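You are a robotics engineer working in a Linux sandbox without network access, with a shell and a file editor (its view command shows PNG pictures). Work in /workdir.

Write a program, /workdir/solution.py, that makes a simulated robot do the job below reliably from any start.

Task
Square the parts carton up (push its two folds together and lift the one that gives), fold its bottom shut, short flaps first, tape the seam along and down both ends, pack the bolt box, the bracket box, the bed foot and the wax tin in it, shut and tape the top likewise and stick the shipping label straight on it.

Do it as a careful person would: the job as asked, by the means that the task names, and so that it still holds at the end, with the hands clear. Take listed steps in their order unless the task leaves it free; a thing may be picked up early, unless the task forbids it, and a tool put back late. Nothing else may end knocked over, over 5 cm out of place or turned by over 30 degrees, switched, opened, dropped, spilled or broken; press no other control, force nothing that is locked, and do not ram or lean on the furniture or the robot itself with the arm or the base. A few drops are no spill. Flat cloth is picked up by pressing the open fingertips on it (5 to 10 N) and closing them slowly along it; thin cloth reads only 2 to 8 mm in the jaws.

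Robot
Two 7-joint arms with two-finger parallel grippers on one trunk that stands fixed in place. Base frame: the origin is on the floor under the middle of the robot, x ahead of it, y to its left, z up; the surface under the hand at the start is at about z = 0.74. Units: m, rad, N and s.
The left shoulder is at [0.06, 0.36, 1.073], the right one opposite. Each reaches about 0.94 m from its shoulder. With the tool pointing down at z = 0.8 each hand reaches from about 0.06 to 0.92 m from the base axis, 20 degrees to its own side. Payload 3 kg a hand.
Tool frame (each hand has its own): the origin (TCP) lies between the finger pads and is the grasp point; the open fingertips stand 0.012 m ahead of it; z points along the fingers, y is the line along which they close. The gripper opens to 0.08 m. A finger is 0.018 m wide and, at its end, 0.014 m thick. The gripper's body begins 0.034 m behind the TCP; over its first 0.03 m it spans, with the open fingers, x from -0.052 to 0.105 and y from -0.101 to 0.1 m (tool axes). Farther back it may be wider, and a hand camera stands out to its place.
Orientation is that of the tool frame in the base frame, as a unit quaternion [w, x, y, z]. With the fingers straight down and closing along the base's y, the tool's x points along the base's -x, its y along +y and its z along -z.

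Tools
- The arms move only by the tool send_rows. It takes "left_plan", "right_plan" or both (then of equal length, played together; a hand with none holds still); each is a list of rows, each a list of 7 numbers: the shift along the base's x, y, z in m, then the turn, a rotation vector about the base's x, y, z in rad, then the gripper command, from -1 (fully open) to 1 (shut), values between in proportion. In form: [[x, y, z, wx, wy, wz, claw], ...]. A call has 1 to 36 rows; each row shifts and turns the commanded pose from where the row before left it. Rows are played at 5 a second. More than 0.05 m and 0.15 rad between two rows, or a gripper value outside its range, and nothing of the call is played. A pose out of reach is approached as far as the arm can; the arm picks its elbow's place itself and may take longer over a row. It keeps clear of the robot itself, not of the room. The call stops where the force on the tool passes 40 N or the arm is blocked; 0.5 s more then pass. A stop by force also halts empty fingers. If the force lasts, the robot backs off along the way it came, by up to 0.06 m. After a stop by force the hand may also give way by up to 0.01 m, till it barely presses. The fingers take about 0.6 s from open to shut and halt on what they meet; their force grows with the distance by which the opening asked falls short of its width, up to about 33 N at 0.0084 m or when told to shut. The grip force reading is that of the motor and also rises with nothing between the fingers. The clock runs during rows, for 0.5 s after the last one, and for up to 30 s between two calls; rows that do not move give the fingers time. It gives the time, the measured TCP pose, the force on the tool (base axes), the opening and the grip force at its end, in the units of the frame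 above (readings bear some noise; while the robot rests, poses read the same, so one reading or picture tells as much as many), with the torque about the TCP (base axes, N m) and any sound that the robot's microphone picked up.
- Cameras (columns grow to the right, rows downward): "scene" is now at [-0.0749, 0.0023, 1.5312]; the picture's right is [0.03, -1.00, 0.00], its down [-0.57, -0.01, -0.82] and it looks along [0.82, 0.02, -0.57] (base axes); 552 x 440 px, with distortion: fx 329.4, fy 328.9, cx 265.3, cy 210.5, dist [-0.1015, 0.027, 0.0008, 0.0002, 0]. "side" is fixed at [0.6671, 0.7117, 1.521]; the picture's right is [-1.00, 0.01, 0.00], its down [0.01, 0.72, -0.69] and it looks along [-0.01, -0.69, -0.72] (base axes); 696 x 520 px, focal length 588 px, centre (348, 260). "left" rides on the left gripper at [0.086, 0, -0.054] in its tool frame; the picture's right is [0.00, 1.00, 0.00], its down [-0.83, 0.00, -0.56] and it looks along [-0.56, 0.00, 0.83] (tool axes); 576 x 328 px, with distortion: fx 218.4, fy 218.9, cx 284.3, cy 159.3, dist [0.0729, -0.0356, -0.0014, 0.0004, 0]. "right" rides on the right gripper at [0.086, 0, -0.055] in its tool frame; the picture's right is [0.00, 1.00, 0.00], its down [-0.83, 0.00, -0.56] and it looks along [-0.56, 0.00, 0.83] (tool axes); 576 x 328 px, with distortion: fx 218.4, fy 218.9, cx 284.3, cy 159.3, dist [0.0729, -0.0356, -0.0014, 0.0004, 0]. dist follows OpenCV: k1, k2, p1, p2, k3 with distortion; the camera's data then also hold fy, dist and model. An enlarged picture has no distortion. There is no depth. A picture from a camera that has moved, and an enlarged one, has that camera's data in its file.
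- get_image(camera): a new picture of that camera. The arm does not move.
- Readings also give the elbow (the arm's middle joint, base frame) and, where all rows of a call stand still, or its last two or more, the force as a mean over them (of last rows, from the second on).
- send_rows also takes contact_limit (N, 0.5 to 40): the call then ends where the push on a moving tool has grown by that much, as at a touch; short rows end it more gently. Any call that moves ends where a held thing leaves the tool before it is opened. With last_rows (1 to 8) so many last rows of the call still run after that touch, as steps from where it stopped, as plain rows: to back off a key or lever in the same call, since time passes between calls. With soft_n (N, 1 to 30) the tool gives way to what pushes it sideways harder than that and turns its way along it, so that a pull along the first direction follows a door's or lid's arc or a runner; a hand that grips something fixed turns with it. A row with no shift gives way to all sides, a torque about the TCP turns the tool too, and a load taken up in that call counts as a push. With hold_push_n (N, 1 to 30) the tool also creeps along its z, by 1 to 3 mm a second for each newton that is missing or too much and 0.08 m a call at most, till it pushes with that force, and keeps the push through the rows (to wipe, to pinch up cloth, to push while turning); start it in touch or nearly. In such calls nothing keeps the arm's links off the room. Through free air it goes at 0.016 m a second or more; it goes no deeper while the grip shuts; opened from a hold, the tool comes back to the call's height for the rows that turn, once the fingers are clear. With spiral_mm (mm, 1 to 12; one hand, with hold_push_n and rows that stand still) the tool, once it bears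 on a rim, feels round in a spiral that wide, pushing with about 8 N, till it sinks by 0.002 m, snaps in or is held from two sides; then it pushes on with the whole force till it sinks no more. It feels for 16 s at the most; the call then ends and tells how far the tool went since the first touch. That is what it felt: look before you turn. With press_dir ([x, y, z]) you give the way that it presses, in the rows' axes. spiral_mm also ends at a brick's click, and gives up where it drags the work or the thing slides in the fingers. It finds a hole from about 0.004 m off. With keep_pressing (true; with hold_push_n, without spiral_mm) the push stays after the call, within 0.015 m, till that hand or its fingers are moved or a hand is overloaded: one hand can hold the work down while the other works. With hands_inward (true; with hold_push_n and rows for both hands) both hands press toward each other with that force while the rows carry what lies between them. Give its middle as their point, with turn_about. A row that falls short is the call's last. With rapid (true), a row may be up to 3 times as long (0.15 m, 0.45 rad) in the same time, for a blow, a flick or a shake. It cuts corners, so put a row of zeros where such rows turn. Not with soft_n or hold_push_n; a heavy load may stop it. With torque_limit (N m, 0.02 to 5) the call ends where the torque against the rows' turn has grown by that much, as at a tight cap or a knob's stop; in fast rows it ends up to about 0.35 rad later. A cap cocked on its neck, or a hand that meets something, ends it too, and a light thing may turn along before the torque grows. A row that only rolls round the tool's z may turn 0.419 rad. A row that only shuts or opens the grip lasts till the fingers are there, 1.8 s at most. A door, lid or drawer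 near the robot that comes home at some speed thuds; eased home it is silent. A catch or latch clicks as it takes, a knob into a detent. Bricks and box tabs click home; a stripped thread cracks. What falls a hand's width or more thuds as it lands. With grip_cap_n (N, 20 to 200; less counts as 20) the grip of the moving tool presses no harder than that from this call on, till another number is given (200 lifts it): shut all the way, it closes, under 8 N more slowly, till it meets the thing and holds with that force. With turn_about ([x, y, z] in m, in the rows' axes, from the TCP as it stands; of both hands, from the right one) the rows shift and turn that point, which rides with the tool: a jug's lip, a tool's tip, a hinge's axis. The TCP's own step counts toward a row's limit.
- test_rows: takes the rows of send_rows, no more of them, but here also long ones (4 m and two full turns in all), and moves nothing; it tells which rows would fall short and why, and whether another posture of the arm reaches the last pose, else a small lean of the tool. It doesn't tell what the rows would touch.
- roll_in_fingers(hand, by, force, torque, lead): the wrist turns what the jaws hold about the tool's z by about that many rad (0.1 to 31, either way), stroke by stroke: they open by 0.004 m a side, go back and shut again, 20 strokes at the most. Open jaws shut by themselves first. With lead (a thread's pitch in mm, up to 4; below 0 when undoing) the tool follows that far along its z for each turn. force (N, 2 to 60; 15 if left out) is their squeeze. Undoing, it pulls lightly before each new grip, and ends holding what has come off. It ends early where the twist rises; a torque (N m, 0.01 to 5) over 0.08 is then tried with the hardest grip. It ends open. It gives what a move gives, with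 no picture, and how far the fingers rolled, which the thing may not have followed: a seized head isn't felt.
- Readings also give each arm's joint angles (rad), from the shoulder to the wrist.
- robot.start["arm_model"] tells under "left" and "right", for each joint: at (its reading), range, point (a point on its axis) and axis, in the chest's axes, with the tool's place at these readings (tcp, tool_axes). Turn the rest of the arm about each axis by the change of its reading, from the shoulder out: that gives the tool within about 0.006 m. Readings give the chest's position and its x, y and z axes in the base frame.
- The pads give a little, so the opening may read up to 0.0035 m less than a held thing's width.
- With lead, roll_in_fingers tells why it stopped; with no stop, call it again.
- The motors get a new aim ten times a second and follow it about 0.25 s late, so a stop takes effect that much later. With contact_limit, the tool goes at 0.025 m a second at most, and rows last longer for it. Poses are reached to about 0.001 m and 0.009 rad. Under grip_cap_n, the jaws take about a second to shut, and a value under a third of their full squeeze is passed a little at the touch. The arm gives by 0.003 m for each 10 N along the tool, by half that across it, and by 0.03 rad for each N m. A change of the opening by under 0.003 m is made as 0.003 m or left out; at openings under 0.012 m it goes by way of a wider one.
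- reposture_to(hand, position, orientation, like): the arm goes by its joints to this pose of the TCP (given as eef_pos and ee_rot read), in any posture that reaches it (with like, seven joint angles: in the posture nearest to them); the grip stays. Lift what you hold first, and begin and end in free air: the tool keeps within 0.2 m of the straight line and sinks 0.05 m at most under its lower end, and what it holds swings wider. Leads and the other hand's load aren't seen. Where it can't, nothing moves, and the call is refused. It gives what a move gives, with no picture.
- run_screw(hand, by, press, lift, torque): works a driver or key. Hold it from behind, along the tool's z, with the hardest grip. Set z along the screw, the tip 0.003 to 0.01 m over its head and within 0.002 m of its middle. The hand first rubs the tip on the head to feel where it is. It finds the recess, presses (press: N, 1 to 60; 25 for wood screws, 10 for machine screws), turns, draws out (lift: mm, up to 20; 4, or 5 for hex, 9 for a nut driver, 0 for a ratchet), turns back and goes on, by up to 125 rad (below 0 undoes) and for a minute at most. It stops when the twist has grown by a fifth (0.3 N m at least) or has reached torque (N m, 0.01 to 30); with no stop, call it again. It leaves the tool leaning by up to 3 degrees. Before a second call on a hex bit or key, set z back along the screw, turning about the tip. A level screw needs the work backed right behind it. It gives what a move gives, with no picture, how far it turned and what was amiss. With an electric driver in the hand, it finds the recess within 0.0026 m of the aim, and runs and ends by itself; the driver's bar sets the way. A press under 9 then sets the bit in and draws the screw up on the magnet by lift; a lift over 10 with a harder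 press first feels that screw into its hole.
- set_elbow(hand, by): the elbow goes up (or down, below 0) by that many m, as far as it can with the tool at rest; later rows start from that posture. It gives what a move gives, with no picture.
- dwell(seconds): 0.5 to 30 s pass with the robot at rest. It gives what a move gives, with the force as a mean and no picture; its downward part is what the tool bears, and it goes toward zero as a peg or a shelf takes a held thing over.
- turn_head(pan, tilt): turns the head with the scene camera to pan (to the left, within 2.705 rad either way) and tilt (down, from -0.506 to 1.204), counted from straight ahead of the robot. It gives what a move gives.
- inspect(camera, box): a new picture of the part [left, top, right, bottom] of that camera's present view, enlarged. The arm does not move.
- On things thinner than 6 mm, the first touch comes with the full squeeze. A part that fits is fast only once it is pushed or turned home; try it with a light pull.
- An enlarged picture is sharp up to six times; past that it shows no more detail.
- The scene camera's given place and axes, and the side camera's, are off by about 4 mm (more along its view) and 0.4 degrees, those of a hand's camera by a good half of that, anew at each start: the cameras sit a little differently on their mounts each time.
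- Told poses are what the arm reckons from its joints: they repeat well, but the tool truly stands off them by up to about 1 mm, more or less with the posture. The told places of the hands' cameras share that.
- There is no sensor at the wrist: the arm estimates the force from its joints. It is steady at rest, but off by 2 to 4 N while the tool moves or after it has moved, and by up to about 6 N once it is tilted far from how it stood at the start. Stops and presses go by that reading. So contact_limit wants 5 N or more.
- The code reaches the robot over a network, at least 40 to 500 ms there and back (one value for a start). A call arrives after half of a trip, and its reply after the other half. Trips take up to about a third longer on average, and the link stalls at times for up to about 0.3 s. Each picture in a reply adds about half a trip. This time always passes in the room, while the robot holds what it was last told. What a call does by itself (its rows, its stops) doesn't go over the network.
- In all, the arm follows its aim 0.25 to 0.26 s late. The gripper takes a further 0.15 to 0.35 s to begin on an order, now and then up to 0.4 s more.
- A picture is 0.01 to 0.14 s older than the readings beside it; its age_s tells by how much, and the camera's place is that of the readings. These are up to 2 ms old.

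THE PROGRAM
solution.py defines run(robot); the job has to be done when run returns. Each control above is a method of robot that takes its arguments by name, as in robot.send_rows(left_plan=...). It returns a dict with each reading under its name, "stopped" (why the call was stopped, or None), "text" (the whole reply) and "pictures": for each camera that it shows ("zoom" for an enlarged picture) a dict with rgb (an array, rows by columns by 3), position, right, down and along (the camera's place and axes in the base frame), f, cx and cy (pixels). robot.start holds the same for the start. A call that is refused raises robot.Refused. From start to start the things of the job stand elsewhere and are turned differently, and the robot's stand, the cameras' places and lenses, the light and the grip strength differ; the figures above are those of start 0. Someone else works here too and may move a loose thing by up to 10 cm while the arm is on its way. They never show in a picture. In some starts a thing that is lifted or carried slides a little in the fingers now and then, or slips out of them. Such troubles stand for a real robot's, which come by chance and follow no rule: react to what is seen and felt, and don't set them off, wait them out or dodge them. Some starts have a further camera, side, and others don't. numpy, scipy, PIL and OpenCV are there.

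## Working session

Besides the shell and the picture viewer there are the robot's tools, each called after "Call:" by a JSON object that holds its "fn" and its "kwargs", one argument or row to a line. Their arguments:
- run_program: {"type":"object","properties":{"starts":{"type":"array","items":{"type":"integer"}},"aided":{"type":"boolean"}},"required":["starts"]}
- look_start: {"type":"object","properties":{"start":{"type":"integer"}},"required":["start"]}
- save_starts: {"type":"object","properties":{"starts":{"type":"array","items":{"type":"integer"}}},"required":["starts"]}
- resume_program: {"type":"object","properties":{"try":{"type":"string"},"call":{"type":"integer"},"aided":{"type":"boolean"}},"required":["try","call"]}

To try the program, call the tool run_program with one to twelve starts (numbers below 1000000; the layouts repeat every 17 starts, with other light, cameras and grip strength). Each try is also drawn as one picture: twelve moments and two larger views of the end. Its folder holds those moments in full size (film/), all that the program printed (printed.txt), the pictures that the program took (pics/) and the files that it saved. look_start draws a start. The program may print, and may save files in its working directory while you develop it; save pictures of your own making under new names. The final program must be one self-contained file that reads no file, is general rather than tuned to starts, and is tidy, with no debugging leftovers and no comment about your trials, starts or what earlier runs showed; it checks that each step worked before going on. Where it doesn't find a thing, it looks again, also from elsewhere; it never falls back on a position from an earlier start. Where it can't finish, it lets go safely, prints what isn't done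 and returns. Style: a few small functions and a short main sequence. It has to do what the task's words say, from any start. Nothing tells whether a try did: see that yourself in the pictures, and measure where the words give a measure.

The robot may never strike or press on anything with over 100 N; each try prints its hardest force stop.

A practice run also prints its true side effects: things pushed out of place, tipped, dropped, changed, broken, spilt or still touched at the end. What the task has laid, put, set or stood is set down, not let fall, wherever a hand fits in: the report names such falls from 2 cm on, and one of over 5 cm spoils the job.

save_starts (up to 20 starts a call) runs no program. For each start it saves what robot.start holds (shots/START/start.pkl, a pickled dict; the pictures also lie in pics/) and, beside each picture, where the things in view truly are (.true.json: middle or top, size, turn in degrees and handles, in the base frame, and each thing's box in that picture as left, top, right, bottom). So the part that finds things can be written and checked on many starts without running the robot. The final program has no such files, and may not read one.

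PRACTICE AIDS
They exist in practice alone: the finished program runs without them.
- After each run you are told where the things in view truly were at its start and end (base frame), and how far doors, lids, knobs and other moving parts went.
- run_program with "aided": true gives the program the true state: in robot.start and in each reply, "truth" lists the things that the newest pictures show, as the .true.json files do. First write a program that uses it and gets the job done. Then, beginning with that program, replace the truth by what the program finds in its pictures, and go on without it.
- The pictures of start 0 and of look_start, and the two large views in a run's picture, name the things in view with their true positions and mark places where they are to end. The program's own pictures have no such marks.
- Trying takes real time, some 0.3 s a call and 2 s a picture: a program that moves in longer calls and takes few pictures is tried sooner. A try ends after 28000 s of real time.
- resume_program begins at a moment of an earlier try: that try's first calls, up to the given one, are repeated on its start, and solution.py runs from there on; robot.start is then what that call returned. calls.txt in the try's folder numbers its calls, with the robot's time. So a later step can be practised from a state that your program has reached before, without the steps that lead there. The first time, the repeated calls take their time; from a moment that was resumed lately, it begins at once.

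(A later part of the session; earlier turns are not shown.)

View /tmp/m.png

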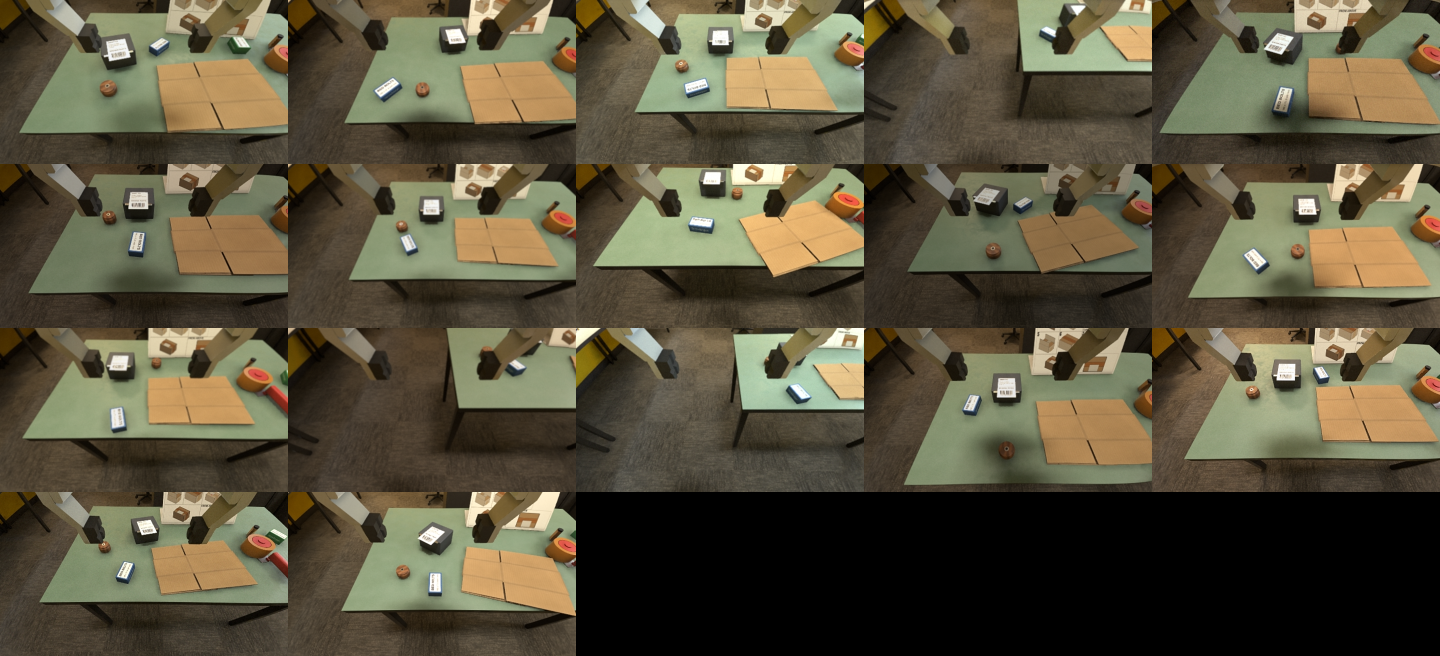

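```bash
cd /workdir; ls; ls dev runs; cat dev/base.py; cat dev/lg; cat dev/mont.py
```

```text
dev
pics
runs
shots
solution.py
start0
dev:
base.py
e1.py
e10.py
e11.py
e12.py
e2.py
e3.py
e4.py
e5.py
e6.py
e7.py
e8.py
e9.py
kin.py
layouts.py
lg
mont.py
rect.py

runs:
002_start0
003_start5
004_start0
005_start14
006_start14
007_start14
008_start14
009_start14
010_start14
011_start14
012_start14
013_start14
014_start14
015_start14
016_start14
017_start14
018_start14
019_start14
020_start14
021_start14
022_start14
023_start14
024_start14
025_start14
026_start14
027_start14
028_start14
import numpy as np, cv2, pickle, json, time
from scipy.spatial.transform import Rotation as Rot
np.set_printoptions(precision=4, suppress=True, linewidth=200)
A = np.array
_LOG=open('log.txt','w')
def log(*a): print(*a,file=_LOG,flush=True)
def unit(v): v=A(v,float); return v/np.linalg.norm(v)
def q2R(q): return Rot.from_quat([q[1],q[2],q[3],q[0]]).as_matrix()
def R2q(R): q=Rot.from_matrix(R).as_quat(); return [float(q[3]),float(q[0]),float(q[1]),float(q[2])]
def rv(v): return Rot.from_rotvec(v).as_matrix()
def rx(d): return rv([np.radians(d),0,0])
def ry(d): return rv([0,np.radians(d),0])
def rz(d): return rv([0,0,np.radians(d)])
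DOWN=np.diag([-1.,1,-1])
def frame(z,x):
    z=unit(z); x=A(x,float); x=unit(x-z*(x@z)); return np.column_stack([x,np.cross(z,x),z])
def tip(p,R): return (A(p,float)-0.012*R[:,2],R)
HANDS=('left','right')
class Rig:
    def __init__(s,robot):
        s.r=robot; s.last=robot.start; s.n=0
        if 'left_eef_pos' not in s.last: s.last=robot.dwell(seconds=0.5)
        s.cmd={h:s.pose(h) for h in HANDS}
        s.grip={h:(-1. if s.last[h+'_finger_gap']>0.075 else 1.) for h in HANDS}
    def pose(s,h): return A(s.last[h+'_eef_pos']),q2R(s.last[h+'_ee_rot'])
    def F(s,h): return A(s.last[h+'_wrist_force'])
    def go(s,left=None,right=None,speed=0.04,turn=0.13,lg=None,rg=None,n=1,tag=None,quiet=False,**kw):
        """targets: (p,R) or list of them; n = min rows per segment"""
        T={'left':left,'right':right}; G={'left':lg,'right':rg}
        hs=[h for h in T if T[h] is not None or G[h] is not None]
        for h in hs:
            if G[h] is not None: s.grip[h]=G[h]
            if T[h] is None: T[h]=s.cmd[h]
            if not isinstance(T[h],list): T[h]=[T[h]]
        K=max(len(T[h]) for h in hs)
        rows={h:[] for h in hs}; cur=dict(s.cmd)
        for k in range(K):
            st={}; N=n
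            for h in hs:
                p,R=T[h][min(k,len(T[h])-1)]; p0,R0=cur[h]
                p=p0 if p is None else A(p,float); R=R0 if R is None else R
                d=p-p0; w=Rot.from_matrix(R@R0.T).as_rotvec(); st[h]=np.r_[d,w]; cur[h]=(p,R)
                N=max(N,int(np.ceil(max(np.linalg.norm(d)/speed,np.linalg.norm(w)/turn)-1e-6)))
            for h in hs: rows[h]+=[[*map(float,st[h]/N),float(s.grip[h])]]*N
        N=len(rows[hs[0]])
        for k in range(0,N,36):
            s.last=s.r.send_rows(**{h+'_plan':rows[h][k:k+36] for h in hs},**kw); s.n+=1
            if s.last['stopped']: break
        for h in hs:
            p,R=s.pose(h)
            bad=np.linalg.norm(p-cur[h][0])>0.015 or Rot.from_matrix(R@cur[h][1].T).magnitude()>0.1
            s.cmd[h]=(p,R) if s.last['stopped'] or bad or 'hold_push_n' in kw or 'soft_n' in kw else cur[h]
        if not quiet or s.last['stopped']: s.log(tag,hs,cur)
        return s.last
    def log(s,tag,hs,T=None):
        o=f"[t={s.last['t']:.1f}] {tag or ''} "
        for h in hs:
            p,R=s.pose(h)
            o+=f"{h[0]}:{p.round(4)} F={s.F(h).round(1)} g={s.last[h+'_finger_gap']} "
            if T:
                e=np.linalg.norm(p-T[h][0])
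                if e>0.003: o+=f"ERR {e:.3f} "
                e=Rot.from_matrix(R@T[h][1].T).magnitude()
                if e>0.03: o+=f"RERR {e:.3f} "
        snd=[l for l in s.last['text'].split('\n') if 'sound' in l or 'short' in l or 'reach' in l]
        log(o,(s.last['stopped'] or '')[:110],*snd)
    def repost(s,h,pose,like=None):
        kw={'like':[float(v) for v in like]} if like is not None else {}
        s.last=s.r.reposture_to(hand=h,position=[float(v) for v in pose[0]],orientation=R2q(pose[1]),**kw)
        s.cmd[h]=s.pose(h); s.log('repost',[h])
    def pic(s,cam,name=None,box=None):
        r=s.r.inspect(camera=cam,box=box) if box is not None else s.r.get_image(camera=cam)
        P=r['pictures']['zoom' if box is not None else cam]
        if name:
            cv2.imwrite(name+'.png',P['rgb'][:,:,::-1]); pickle.dump((P,r.get('truth'),s.pose('left'),s.pose('right')),open(name+'.pkl','wb'))
        return P
def cam_pose(target,dist,look,down):
    al=A([-0.56,0,0.83]); dn=A([-0.83,0,-0.56])
    Ct=frame(al,dn); Cw=frame(look,down)
    R=Cw@Ct.T
    c=A(target)-unit(look)*dist
    return c-R@A([0.086,0,-0.054]),R
def truth(g,name=None,cams=('side','scene'),show=('carton',),full=False):
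    T={}
    for c in cams:
        r=g.r.get_image(camera=c)
        t=r.get('truth') or []
        if isinstance(t,dict): t=t.get('things',[])
        for x in t: T[x['name']]=x
        if name: cv2.imwrite(f'{name}_{c}.png',r['pictures'][c]['rgb'][:,:,::-1])
    o=[]
    for k in sorted(T):
        x=T[k]
        if not any(w in k for w in show): continue
        kk=k.replace('parts carton','').replace(' flap','').replace(' bottom','B').replace(' top','T').replace(' wall','W').replace('left','l').replace('right','r').replace('front','f').replace('back','b').strip()
        if full: log('    ',x)
        elif 'now' in x: o.append(f"{kk}={x['now']:.0f}")
        elif 'centre' in x: o.append(f"{kk}:{x['centre']} y{x['yaw']} t{x['tilt']}")
    log('   T',name or '',' '.join(o))
    return T
def at(p,R,local): return (A(p,float)-R@A(local,float),R)
def project(P,pts):
    d=np.asarray(pts,float)-P['position']
    z=d@P['along']; x=d@P['right']/z; y=d@P['down']/z
    if P.get('dist') is not None:
        k1,k2,p1,p2,k3=P['dist']; r2=x*x+y*y; s=1+k1*r2+k2*r2*r2+k3*r2**3
        x,y=x*s+2*p1*x*y+p2*(r2+2*x*x), y*s+p1*(r2+2*y*y)+2*p2*x*y
    return np.stack([P['cx']+P['f']*x,P['cy']+P.get('fy',P['f'])*y],-1)
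_CAM={}
def zoom(g,cam,p,size,name):
    """enlarged picture of the place p, size metres across"""
    if cam not in _CAM or cam in HANDS: _CAM[cam]=g.r.get_image(camera=cam)['pictures'][cam]
    P=_CAM[cam]; u,v=project(P,p); r=P['f']*size/2/((A(p)-P['position'])@P['along'])
    H,W=P['rgb'].shape[:2]
    box=[int(max(0,u-r)),int(max(0,v-r*0.75)),int(min(W,u+r)),int(min(H,v+r*0.75))]
    return g.pic(cam,name,box)
def sind(a): return np.sin(np.radians(a))
def cosd(a): return np.cos(np.radians(a))
Z=A([0,0,1.])
def GP(p,psi,al,be=0,L=0.178):
    """right tool pose for the roller's middle at p"""
    mw=A([cosd(psi),sind(psi),0]); t=np.cross(Z,mw)
    u=-(cosd(al)*Z+sind(al)*t); v=np.cross(-mw,u)
    return A(p,float)-L*u+0.0325*v,frame(mw*cosd(be)+u*sind(be),-u)
def FT(g,h='right'):
    r=g.r.dwell(seconds=0.5); g.last=r; log('     FT',r[h+'_mean force'],r[h+'_wrist_torque'],r[h+'_finger_gap'],r[h+'_grasp_force'],r[h+'_joint angles'])
def carton_pose(T):
    """centre and long-axis azimuth from the truth"""
    f=T['parts carton']; c=A(f['centre']); i=A(T['parts carton inside']['top']); 
    n=i-c; n[2]=0; n=unit(n); return c+0.0768*n,f['yaw']
#!/bin/bash
date +%T; cat $(ls -d /workdir/runs/*/|tail -1)log.txt | sed 's/  */ /g; s/\[ /[/g; s/ \]/]/g' | cut -c1-${1:-200}
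import sys
from PIL import Image, ImageDraw
import os
args=sys.argv[1:]
cols=int(args[0]); w=int(args[1]); fs=args[2:]
ims=[Image.open(f).convert('RGB') for f in fs]
ims=[i.resize((w,int(i.height*w/i.width)),Image.LANCZOS) for i in ims]
rows=[ims[i:i+cols] for i in range(0,len(ims),cols)]
H=sum(max(i.height for i in r) for r in rows)
W=Image.new('RGB',(w*cols,H)); y=0;k=0
d=ImageDraw.Draw(W)
for r in rows:
    for j,i in enumerate(r):
        W.paste(i,(j*w,y)); d.rectangle([j*w,y,j*w+7*len(os.path.basename(fs[k])),y+12],fill=(0,0,0)); d.text((j*w+2,y),os.path.basename(fs[k]),fill=(255,255,0));k+=1
    y+=max(i.height for i in r)
W.save('/tmp/m.png')
```

```bash
cd /workdir; cat dev/kin.py; cat dev/layouts.py; ls runs/010*/ ; nproc; free -g
```

```text
import numpy as np, pickle
from scipy.spatial.transform import Rotation as Rot
A=np.array
def _skew(a): return A([[0,-a[2],a[1]],[a[2],0,-a[0]],[-a[1],a[0],0]])
class Arm:
    def __init__(s,m,chest=(0,0,1.0729)):
        s.at=A(m['at']); s.lim=A(m['range']); s.pt=A(m['point'])+chest; s.ax=A(m['axis']); s.ax/=np.linalg.norm(s.ax,axis=1)[:,None]
        s.p=A(m['tcp'])+chest; s.R=Rot.from_matrix(A(m['tool_axes']).T).as_matrix()
        s.K=[_skew(a) for a in s.ax]; s.K2=[k@k for k in s.K]
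    def fk(s,q):
        R=np.eye(3); t=np.zeros(3); P=[]; X=[]
        for i in range(7):
            P.append(R@s.pt[i]+t); X.append(R@s.ax[i])
            d=q[i]-s.at[i]; E=np.eye(3)+np.sin(d)*s.K[i]+(1-np.cos(d))*s.K2[i]
            t=t+R@(s.pt[i]-E@s.pt[i]); R=R@E
        return R@s.p+t,R@s.R,A(P),A(X)
    def ik(s,p,R,q,iters=60,rest=None,margin=0.03):
        q=A(q,float)
        for it in range(iters):
            pp,RR,P,X=s.fk(q)
            e=np.r_[p-pp,0.3*Rot.from_matrix(R@RR.T).as_rotvec()]
            if np.linalg.norm(e)<2e-4 and (rest is None or it>8): break
            J=np.vstack([np.cross(X,pp-P).T,0.3*X.T])
            free=np.ones(7)
            for _ in range(3):
                Jf=J*free; G=Jf.T@np.linalg.inv(Jf@Jf.T+1e-4*np.eye(6))
                dq=G@e
                if rest is not None and it<iters-8: dq+=(np.diag(free)-G@Jf)@(0.2*(rest-q))
                hit=((q+dq<s.lim[:,0]+margin)&(dq<0)|(q+dq>s.lim[:,1]-margin)&(dq>0))&(free>0)&((q<s.lim[:,0]+margin+1e-6)|(q>s.lim[:,1]-margin-1e-6))
                if not hit.any(): break
                free[hit]=0
            q=np.clip(q+dq*min(1,0.3/max(abs(dq).max(),1e-9)),s.lim[:,0]+margin,s.lim[:,1]-margin)
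        return q,np.linalg.norm(e)
    def slack(s,q): return np.minimum(q-s.lim[:,0],s.lim[:,1]-q)
def load(n=0):
    d=pickle.load(open(f'/workdir/shots/{n}/start.pkl','rb'))
    return {h:Arm(d['arm_model'][h]) for h in('left','right')}
def solutions(arm,p,R,n=40,seed=0):
    rng=np.random.default_rng(seed); out=[]
    for i in range(n):
        q0=rng.uniform(arm.lim[:,0],arm.lim[:,1])*0.8 if i else arm.at
        q,e=arm.ik(p,R,q0)
        if e<1e-3: out.append(q)
    return out
def follow(arm,poses,q,show=True,sub=4):
    from scipy.spatial.transform import Slerp
    q=A(q,float); p0,R0=arm.fk(q)[:2]; out=[]
    for p,R in poses:
        w=Rot.from_matrix(R@R0.T).as_rotvec(); n=max(1,int(np.ceil(max(np.linalg.norm(w)/0.15,np.linalg.norm(p-p0)/0.04)))); worst=0
        for k in range(1,n+1):
            q,e=arm.ik(p0+(p-p0)*k/n,Rot.from_rotvec(w*k/n).as_matrix()@R0,q); worst=max(worst,e)
        p0,R0=p,R; P=arm.fk(q)[2]; out.append((q,worst))
        if show: print(q.round(2),'err %.3f'%worst,'slack %.2f(j%d)'%(arm.slack(q).min(),arm.slack(q).argmin()+1),'elb',P[3].round(2),'wr',P[5].round(2))
    return out
import json,glob,numpy as np,cv2
def things(n):
    T={}
    for f in glob.glob(f'/workdir/shots/{n}/pics/*.true.json'):
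        t=json.load(open(f))
        for x in (t['things'] if isinstance(t,dict) else t): T[x['name']]=x
    return T
if __name__=='__main__':
    S=300; tiles=[]
    for n in range(17):
        T=things(n); im=np.full((170,390,3),255,np.uint8)
        P=lambda x,y:(int((0.65-y)*S),int((1.05-x)*S))
        for x in np.arange(0.5,1.01,0.1): cv2.line(im,P(x,1),P(x,-1),(225,225,225))
        for y in np.arange(-0.6,0.61,0.1): cv2.line(im,P(0,y),P(2,y),(225,225,225) if abs(y)>0.01 else (150,150,150))
        cv2.line(im,P(0.545,1),P(0.545,-1),(0,150,0))
        for k,col in (('parts carton',(40,110,170)),('bolt box',(255,0,0)),('bracket box',(0,160,0)),('bed foot',(0,60,120)),('wax tin',(0,0,255)),('shipping label',(120,120,120)),('label feeder',(0,0,0)),('red tape gun',(0,120,255))):
            if k not in T: continue
            t=T[k]; c=np.array(t['centre'][:2]); a=np.radians(t['yaw']); u=np.array([np.cos(a),np.sin(a)]); v=np.array([-u[1],u[0]]); L,W=t['size'][:2]
            if k=='parts carton': c=c+0.075*u; L,W=0.37,0.254
            pts=[(-L/2,-W/2),(L/2,-W/2),(L/2,W/2),(-L/2,W/2)]
            if k in('bed foot','wax tin'): pts=[(0.026*np.cos(b),0.026*np.sin(b)) for b in np.arange(0,6.28,0.5)]
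            if k=='red tape gun': pts=[(-.153,-.028),(.142,-.0625),(.154,-.05),(.07,.05),(.02,.062),(-.02,0.02),(-.023,-.008),(-.153,-.008)]
            cv2.polylines(im,[np.array([P(*(c+p*u+q*v)) for p,q in pts])],True,col,1,cv2.LINE_AA)
        cv2.putText(im,str(n),(3,15),0,0.5,(0,0,0)); im[-1]=0; im[:,-1]=0; tiles.append(im)
    tiles+=[np.full_like(tiles[0],255)]*3
    cv2.imwrite('/tmp/m.png',np.vstack([np.hstack(tiles[i:i+4]) for i in range(0,20,4)]))
b85_scene.png
b85_side.png
c140_scene.png
c140_side.png
calls.txt
e_scene.png
e_side.png
f_scene.png
film
film.png
log.txt
pics
printed.txt
s85_scene.png
s85_side.png
solution.py
2
               total        used        free      shared  buff/cache   available
Mem:               3           0           3           0           0           3
Swap:              0           0           0
```

```bash
cd /workdir; for r in 010 015 017 018; do echo "=== $r"; sed -n '/^def run/,$p' runs/${r}_start14/solution.py; done
```

```text
=== 010
def run(robot):
    g=Rig(robot)
    T=truth(g,None,cams=('scene',))
    c=T['parts carton']['centre']
    x=c[0]; yl=c[1]+0.11; yr=c[1]-0.26
    def L(dy,z,t=0): return at([x,yl+dy,z+0.018*np.sin(np.radians(t))],rx(-t)@rz(-90)@DOWN,[-0.009,0,0.012])
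    def R(y,z): return at([x,y,z],DOWN,[0,0.014,0.012])
    g.go(left=L(0.012,0.79),right=R(yr-0.012,0.79),lg=1,rg=1,quiet=True)
    g.go(left=L(0.012,0.741),right=R(yr-0.012,0.741),speed=0.015,quiet=True)
    g.go(left=L(-0.008,0.741),right=R(yr+0.008,0.741),speed=0.004)
    g.go(left=L(-0.008,0.741),right=R(yr+0.008,0.749),speed=0.004)
    g.go(left=L(-0.014,0.741),right=R(yr+0.016,0.749),speed=0.004)
    truth(g,None,cams=('scene',))
    def P(a,pre=0,dz=0):
        t=np.radians(a); return R(yr+0.15*(1-np.cos(t))+pre,0.741+0.15*(np.sin(t)-0.035)+dz)
    g.go(left=[L(-d,0.741) for d in (0.012,0.008,0.005,0.003)],right=[P(a,d) for a,d in ((8,0.014),(14,0.01),(20,0.006),(30,0.003))],speed=0.005)
    truth(g,None,cams=('scene',))
    g.go(left=[L(-0.002,0.741,t) for t in (0,0,6,12,18,18)],right=[P(a) for a in (40,50,60,70,80,85)],speed=0.01)
    truth(g,'s85')
    p=g.cmd['right'][0]
    g.go(right=([x,p[1]-0.011,0.897-0.034+0.002],DOWN),speed=0.01)
    truth(g,None,cams=('scene',))
    g.go(right=([x,p[1]-0.011,0.897-0.034-0.006],DOWN),speed=0.004)
    truth(g,None,cams=('scene',))
    pl,Rl=g.cmd['left']
    g.go(left=[(pl+[0,0.03,0.02],Rl),(pl+[-0.1,0.2,0.25],Rl)])
    T=truth(g,'b85')
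    a0=[v['now'] for k,v in T.items() if 'left wall' in k or 'right wall' in k][0]
    p=g.cmd['right'][0]
    def Q(a,dz=0):
        t=np.radians(a); t0=np.radians(a0)
        return (p+[0,0.15*(np.cos(t0)-np.cos(t)),0.15*(np.sin(t)-np.sin(t0))+dz],DOWN)
    g.go(right=[Q(a) for a in range(95,116,5)],speed=0.01)
    truth(g,None,cams=('scene',))
    g.go(right=[Q(a,0.003) for a in range(120,141,5)],speed=0.01)
    truth(g,'c140')
    g.go(right=[Q(a,0.012) for a in range(140,99,-10)],speed=0.01)
    truth(g,None,cams=('scene',))
    g.go(right=(g.cmd['right'][0]+[0,-0.1,0.08],None),speed=0.01)
    truth(g,'e')
    robot.dwell(seconds=20)
    truth(g,'f',cams=('scene',))
=== 015
def run(robot):
    g=Rig(robot)
    c=A([0.628,0.086,0.8185]); y0=1
    g.go(right=([0.55,-0.35,1.0],DOWN),lg=-1,quiet=True)
    R0=frame([1,0,0],[0,1,0]); pl=A([-0.112,0,0.0768])
    def P(c,yaw,roll,back=0):
        C=rz(yaw)@ry(roll); return A(c)+C@(pl-[back,0,0]),C@R0
    g.repost('left',P(c+[0,0,0.03],y0,0,0.07),like=[0.99,0.4,-0.13,2.48,-2.25,1.36,1.4])
    g.go(left=[P(c,y0,0,0.05),P(c,y0,0)],speed=0.02,lg=-0.3)
    g.go(lg=1,n=5); FT(g,'left')
    truth(g,'a')
    g.go(left=P(c+[0,0,0.05],y0,0),speed=0.015); FT(g,'left')
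    truth(g,'b')
    e=A([0.665,0.04,0.8675])
    def Q(f): 
        a=90*f; p=c+(e-c)*f; p[2]=0.74+0.1275*sind(a)+0.0785*cosd(a)+0.045; return P(p,y0+(90-y0)*f,a)
    g.go(left=[Q(f) for f in (0.25,0.5)],turn=0.1); FT(g,'left')
    truth(g,'c')
    g.go(left=[Q(f) for f in (0.75,1)],turn=0.1); FT(g,'left')
    truth(g,'d')
    g.go(left=P(e,90,90),speed=0.008); FT(g,'left')
    truth(g,'e')
=== 017
def run(robot):
    g=Rig(robot)
    c0=A([0.662,0.04,0.8675]); c=A([0.655,0.04,0.8675]); p0,R0=g.pose('left')
    def L(f,dz): return c0+(c-c0)*f+rz(-90*f)@(p0-c0)+[0,0,dz],rz(-90*f)@DOWN
    g.go(left=[L(0,0.012)]+[L(f,0.012) for f in (0.25,0.5,0.75,1)]+[L(1,0)],quiet=True)
    g.go(lg=-1,n=4,quiet=True)
    g.go(left=(g.cmd['left'][0]+[0,0,0.06],None),quiet=True)
    def F(s,a,r,up=0):
        n=r*sind(a)-0.002*cosd(a)+0.007*np.clip((a-90)/10,-1,1); h=r*cosd(a)+0.002*sind(a)
        return at([c[0],c[1]+s*(0.1118-n),0.9145+h+up],rz(-15*s)@DOWN,[0,-s*0.047,0.012])
    def both(*P,**k): return g.go(left=[F(1,*p) for p in P],right=[F(-1,*p) for p in P],**k)
    both((-25,0.06,0.08),rg=-1,quiet=True)
    truth(g,None)
    both((-25,0.06),speed=0.02); FT(g,'left'); FT(g)
    for P in ([(0,0.06),(15,0.06),(30,0.06)],[(45,0.058),(60,0.055)],[(75,0.05),(90,0.045)],[(90,0.045,0.08)],[(45,0.058),(60,0.055),(90,0.045),(115,0.045)],[(128,0.045),(140,0.045)],[(140,0.045,0.03),(140,0.045,0.14)]):
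        both(*P,speed=0.01,tag=str(P[-1])); truth(g,None,cams=('side',))
    truth(g,'a')
    robot.dwell(seconds=20); truth(g)
=== 018
def run(robot):
    g=Rig(robot)
    c=A([0.6545,0.0375,0.8675]); C=rz(-4)
    def F(s,n,h): return at(c+C@[0,s*(0.1118-n),0.047+h],C@rz(-15*s)@DOWN,[0,-s*0.04,0.012])
    def both(*P,**k): return g.go(left=[F(1,*p) for p in P],right=[F(-1,*p) for p in P],**k)
    both((0.035,0.03),speed=0.02,quiet=True)
    for P in ([(0.035,0),(0.03,-0.036)],[(0.02,-0.038)],[(0.011,-0.038)],[(0.03,-0.036),(0.035,0.03),(0.035,0.11)]):
        both(*P,speed=0.008,tag=str(P[-1])); T=truth(g,None,cams=('side',))
    c,yaw=carton_pose(T); log(c,yaw); C=rz(yaw+90); c[2]=0.8675
    e=A([0.662,0.04,0.8675])
    def L(f,dz): 
        K=rz((yaw+90)*(1-f)+90*f); return c+(e-c)*f+K@[0.0768,0,0.112+dz],K@rz(-90)@DOWN
    g.go(left=([0.65,0.2,1.06],rz(-45)@DOWN),right=([0.6,-0.3,1.05],DOWN),quiet=True)
    g.go(left=[L(0,0.06),L(0,0)],speed=0.03,lg=-0.3,quiet=True)
    g.go(lg=1,n=4)
    g.go(left=[L(0,0.012)]+[L(f,0.012) for f in (0.25,0.5,0.75,1)]+[L(1,0)],quiet=True)
    g.go(lg=-1,n=4,quiet=True)
    g.go(left=(g.cmd['left'][0]+[0,0,0.06],None),quiet=True)
    T=truth(g,'a')
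    def G(s,a,r,up=0):
        n=r*sind(a)-0.002*cosd(a); h=r*cosd(a)+0.002*sind(a)
        R=rx(-22*s)@frame([0,0,-1],[0,s,0])
        return at(e+[0,s*(0.0768-n),0.0505+h+up],R,[-0.006*cosd(a),0,0.011])
    def both(*P,**k): return g.go(left=[G(1,*p) for p in P],right=[G(-1,*p) for p in P],**k)
    both((-30,0.07,0.06),quiet=True); both((-20,0.065),speed=0.02)
    for P in ([(0,0.065),(10,0.065)],[(20,0.063)],[(35,0.06)],[(50,0.055),(65,0.05)],[(78,0.045),(88,0.042)],[(88,0.042,0.03),(60,0.04,0.06)]):
        r=both(*P,speed=0.008,tag=str(P[-1])); T=truth(g,'b%d'%P[-1][0],cams=('side',))
        if r['stopped'] or abs(g.F('left')).max()>25: break
    truth(g,'c')
```

```bash
cd /workdir; for r in 019 020 022 023 027 028; do echo "=== $r"; sed -n '/^def run/,$p' runs/${r}_start14/solution.py; done; python3 dev/layouts.py
```

```text
=== 019
def run(robot):
    g=Rig(robot); B=19
    G=A([0.764,-0.271,0.769])+rz(10)@[-0.036,-0.018,0]; Rg=rz(10)@ry(-16)@DOWN
    g.go(left=[(g.cmd['left'][0]+[0,0.05,0.03],None),([0.60,0.1,1.03],DOWN)],right=[(g.cmd['right'][0]+[0,-0.1,0.03],None),(G+[-0.03,0,0.25],Rg)],quiet=True)
    g.go(right=(G-0.06*Rg[:,2],Rg),left=([0.60,0.04,1.0],DOWN),lg=-0.55,quiet=True)
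    g.go(right=(G,Rg),left=tip([0.60,0.04,0.93],DOWN),speed=0.012)
    g.go(rg=1,lg=0.1,n=5)
    g.go(right=(G+[0,0,0.06],None),left=tip([0.60,0.04,0.914],DOWN),speed=0.012)
    truth(g,None,show=('carton','gun'))
    g.go(right=[(G+[-0.03,0,0.25],None),GP([0.76,-0.12,0.97],90,8,B),GP([0.805,0.04,0.95],90,8,B)]); FT(g)
    truth(g,'a',show=('gun',),full=True)
    g.go(right=GP([0.805,0.04,0.868],90,8,B),speed=0.02); FT(g)
    for x in (0.789,0.784,0.779):
        g.go(right=GP([x,0.04,0.868],90,8,B),speed=0.005); FT(g)
    truth(g,'b',show=('carton','gun','tape'))
    g.go(right=GP([0.780,0.04,0.915],90,8,B),speed=0.006); FT(g)
    g.go(right=[GP([0.784,0.04,0.924],90,5,B),GP([0.777,0.04,0.927],90,0,B),GP([0.75,0.04,0.925],90,-5,B)],speed=0.006); FT(g)
    g.go(right=GP([0.72,0.04,0.925],90,-5,B),speed=0.006); FT(g)
    truth(g,'c',show=('carton','gun','tape')); g.pic('left','l')
=== 020
def run(robot):
    g=Rig(robot); B=19
    g.cmd['right']=GP([0.72,0.04,0.925],90,-5,B)
    g.go(left=[(g.cmd['left'][0]+[0,0.0,0.05],None),([0.62,0.2,1.0],None),cam_pose([0.75,0.04,0.91],0.24,[-0.15,-1,-0.45],[0,0,-1])],lg=-1); FT(g)
    g.pic('left','a'); zoom(g,'left',[0.75,0.04,0.91],0.2,'b'); truth(g,'c',show=('carton','gun','tape'))
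    g.go(right=GP([0.66,0.04,0.925],90,-5,B),speed=0.006); FT(g)
    zoom(g,'left',[0.73,0.04,0.91],0.25,'d');  truth(g,None,show=('carton','gun','tape'))
=== 022
def run(robot):
    g=Rig(robot); B=19
    g.cmd['right']=GP([0.66,0.04,0.925],90,-5,B)
    RL=rx(-45)@DOWN
    g.go(left=[([0.70,0.25,0.97],None),([0.58,0.2,1.0],RL),tip([0.575,0.102,0.95],RL)],lg=1)
    g.go(left=tip([0.575,0.102,0.922],RL),speed=0.01)
    def view(n,p=[0.535,0.04,0.905]): 
        FT(g); zoom(g,'left',p,0.2,n); truth(g,None,cams=('side',),show=('carton','gun','tape'))
    g.go(right=GP([0.553,0.04,0.925],90,-5,B),speed=0.008); view('a')
    g.go(right=[GP([0.54,0.04,0.930],90,-5,B),GP([0.52,0.04,0.930],90,0,B)],speed=0.006); view('b')
    g.go(right=[GP([0.495,0.04,0.930],90,10,B)],speed=0.006); view('c')
    g.go(right=[GP([0.495,0.04,0.930],90,50,B),GP([0.51,0.04,0.89],90,55,B)],speed=0.006); view('d')
    g.go(right=[GP([0.53,0.04,0.868],90,60,B),GP([0.543,0.04,0.868],90,60,B)],speed=0.006); view('e')
    g.go(right=[GP([0.545,0.04,0.905],90,60,B),GP([0.545,0.04,0.86],90,60,B)],speed=0.006); view('f')
=== 023
def run(robot):
    g=Rig(robot); B=19
    g.cmd['right']=GP([0.545,0.04,0.86],90,60,B)
    RL=rx(-45)@DOWN
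    g.go(left=(g.cmd['left'][0]+[0,0,-0.009],None),speed=0.01)
    def view(n,p=[0.54,0.04,0.885]): 
        FT(g); P=zoom(g,'left',p,0.17,n); cv2.imwrite(n+'.png',cv2.rotate((255*(P['rgb'][:,:,::-1]/255.)**0.6).astype(np.uint8),cv2.ROTATE_90_CLOCKWISE))
    for n,a,x in (('a',45,0.545),('b',35,0.544),('c',25,0.541)):
        r=g.go(right=GP([x,0.04,0.86],90,a,B),turn=0.05); view(n)
        if n=='c': log(r['text'])
    g.go(right=GP([0.52,0.04,0.86],90,25,B),speed=0.006); view('d')
    g.go(right=GP([0.50,0.04,0.88],90,45,B),speed=0.006); view('e')
    truth(g,None,cams=('side',),show=('carton','gun','tape'))
=== 027
def run(robot):
    g=Rig(robot)
    e=A([0.8035,0.33,0.815]); th=38
    R=frame([cosd(th),0,-sind(th)],[0,1,0])
    g.go(left=([0.66,0.33,0.98],rz(-90)@DOWN),right=([0.66,-0.1,1.0],rz(0)@DOWN),quiet=True)
    g.go(left=(e-0.07*R[:,2],R),right=cam_pose([0.80,0.33,0.83],0.33,[0.25,1,-0.25],[0,0,-1]),lg=-0.2)
    log(g.last['left_joint angles'])
    def view(n,p=e+[0.02,0,0.01],s=0.2): FT(g,'left'); zoom(g,'right',p,s,n); truth(g,None,cams=('side',),show=('label',))
    view('a')
    g.go(left=(e+[0.008,0,0.002],R),speed=0.01); view('b')
    g.go(lg=1,n=5); view('c')
    g.go(left=(e+[0.012,0,0.02],R),speed=0.004); view('d')
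    g.go(left=(e+[0.012,0,0.05],R),speed=0.004); view('e')
    g.go(left=(e+[0.0,0,0.11],R),speed=0.006); view('f',e+[0.02,0,0.06],0.25)
=== 028
def run(robot):
    g=Rig(robot); th=62; top=0.7525
    R=frame([cosd(th),0,-sind(th)],[0,1,0])
    g.go(right=[(g.cmd['right'][0]+[0,-0.03,0.06],None),cam_pose([0.70,0.08,0.77],0.26,[0.15,1,-0.6],[0,0,-1])],quiet=True)
    g.go(left=[([0.70,0.25,0.92],None),([0.69,0.08,0.88],R)])
    def view(n,p=[0.71,0.08,0.775],s=0.17): FT(g,'left'); zoom(g,'right',p,s,n); truth(g,None,cams=('side',),show=('shipping',))
    view('a',[0.71,0.08,0.83],0.2)
    g.go(left=[([0.69,0.08,0.83],R),([0.675,0.08,0.812],R)],speed=0.006); view('b')
    g.go(left=[([0.66,0.08,0.795],R),([0.655,0.08,0.782],R)],speed=0.005); view('c')
    robot.dwell(seconds=3)
    g.go(lg=0.65,n=4); view('d')
    g.go(left=([0.63,0.08,0.80],R),speed=0.005); view('e')
    g.go(left=([0.60,0.08,0.85],R),speed=0.01); view('f')
```

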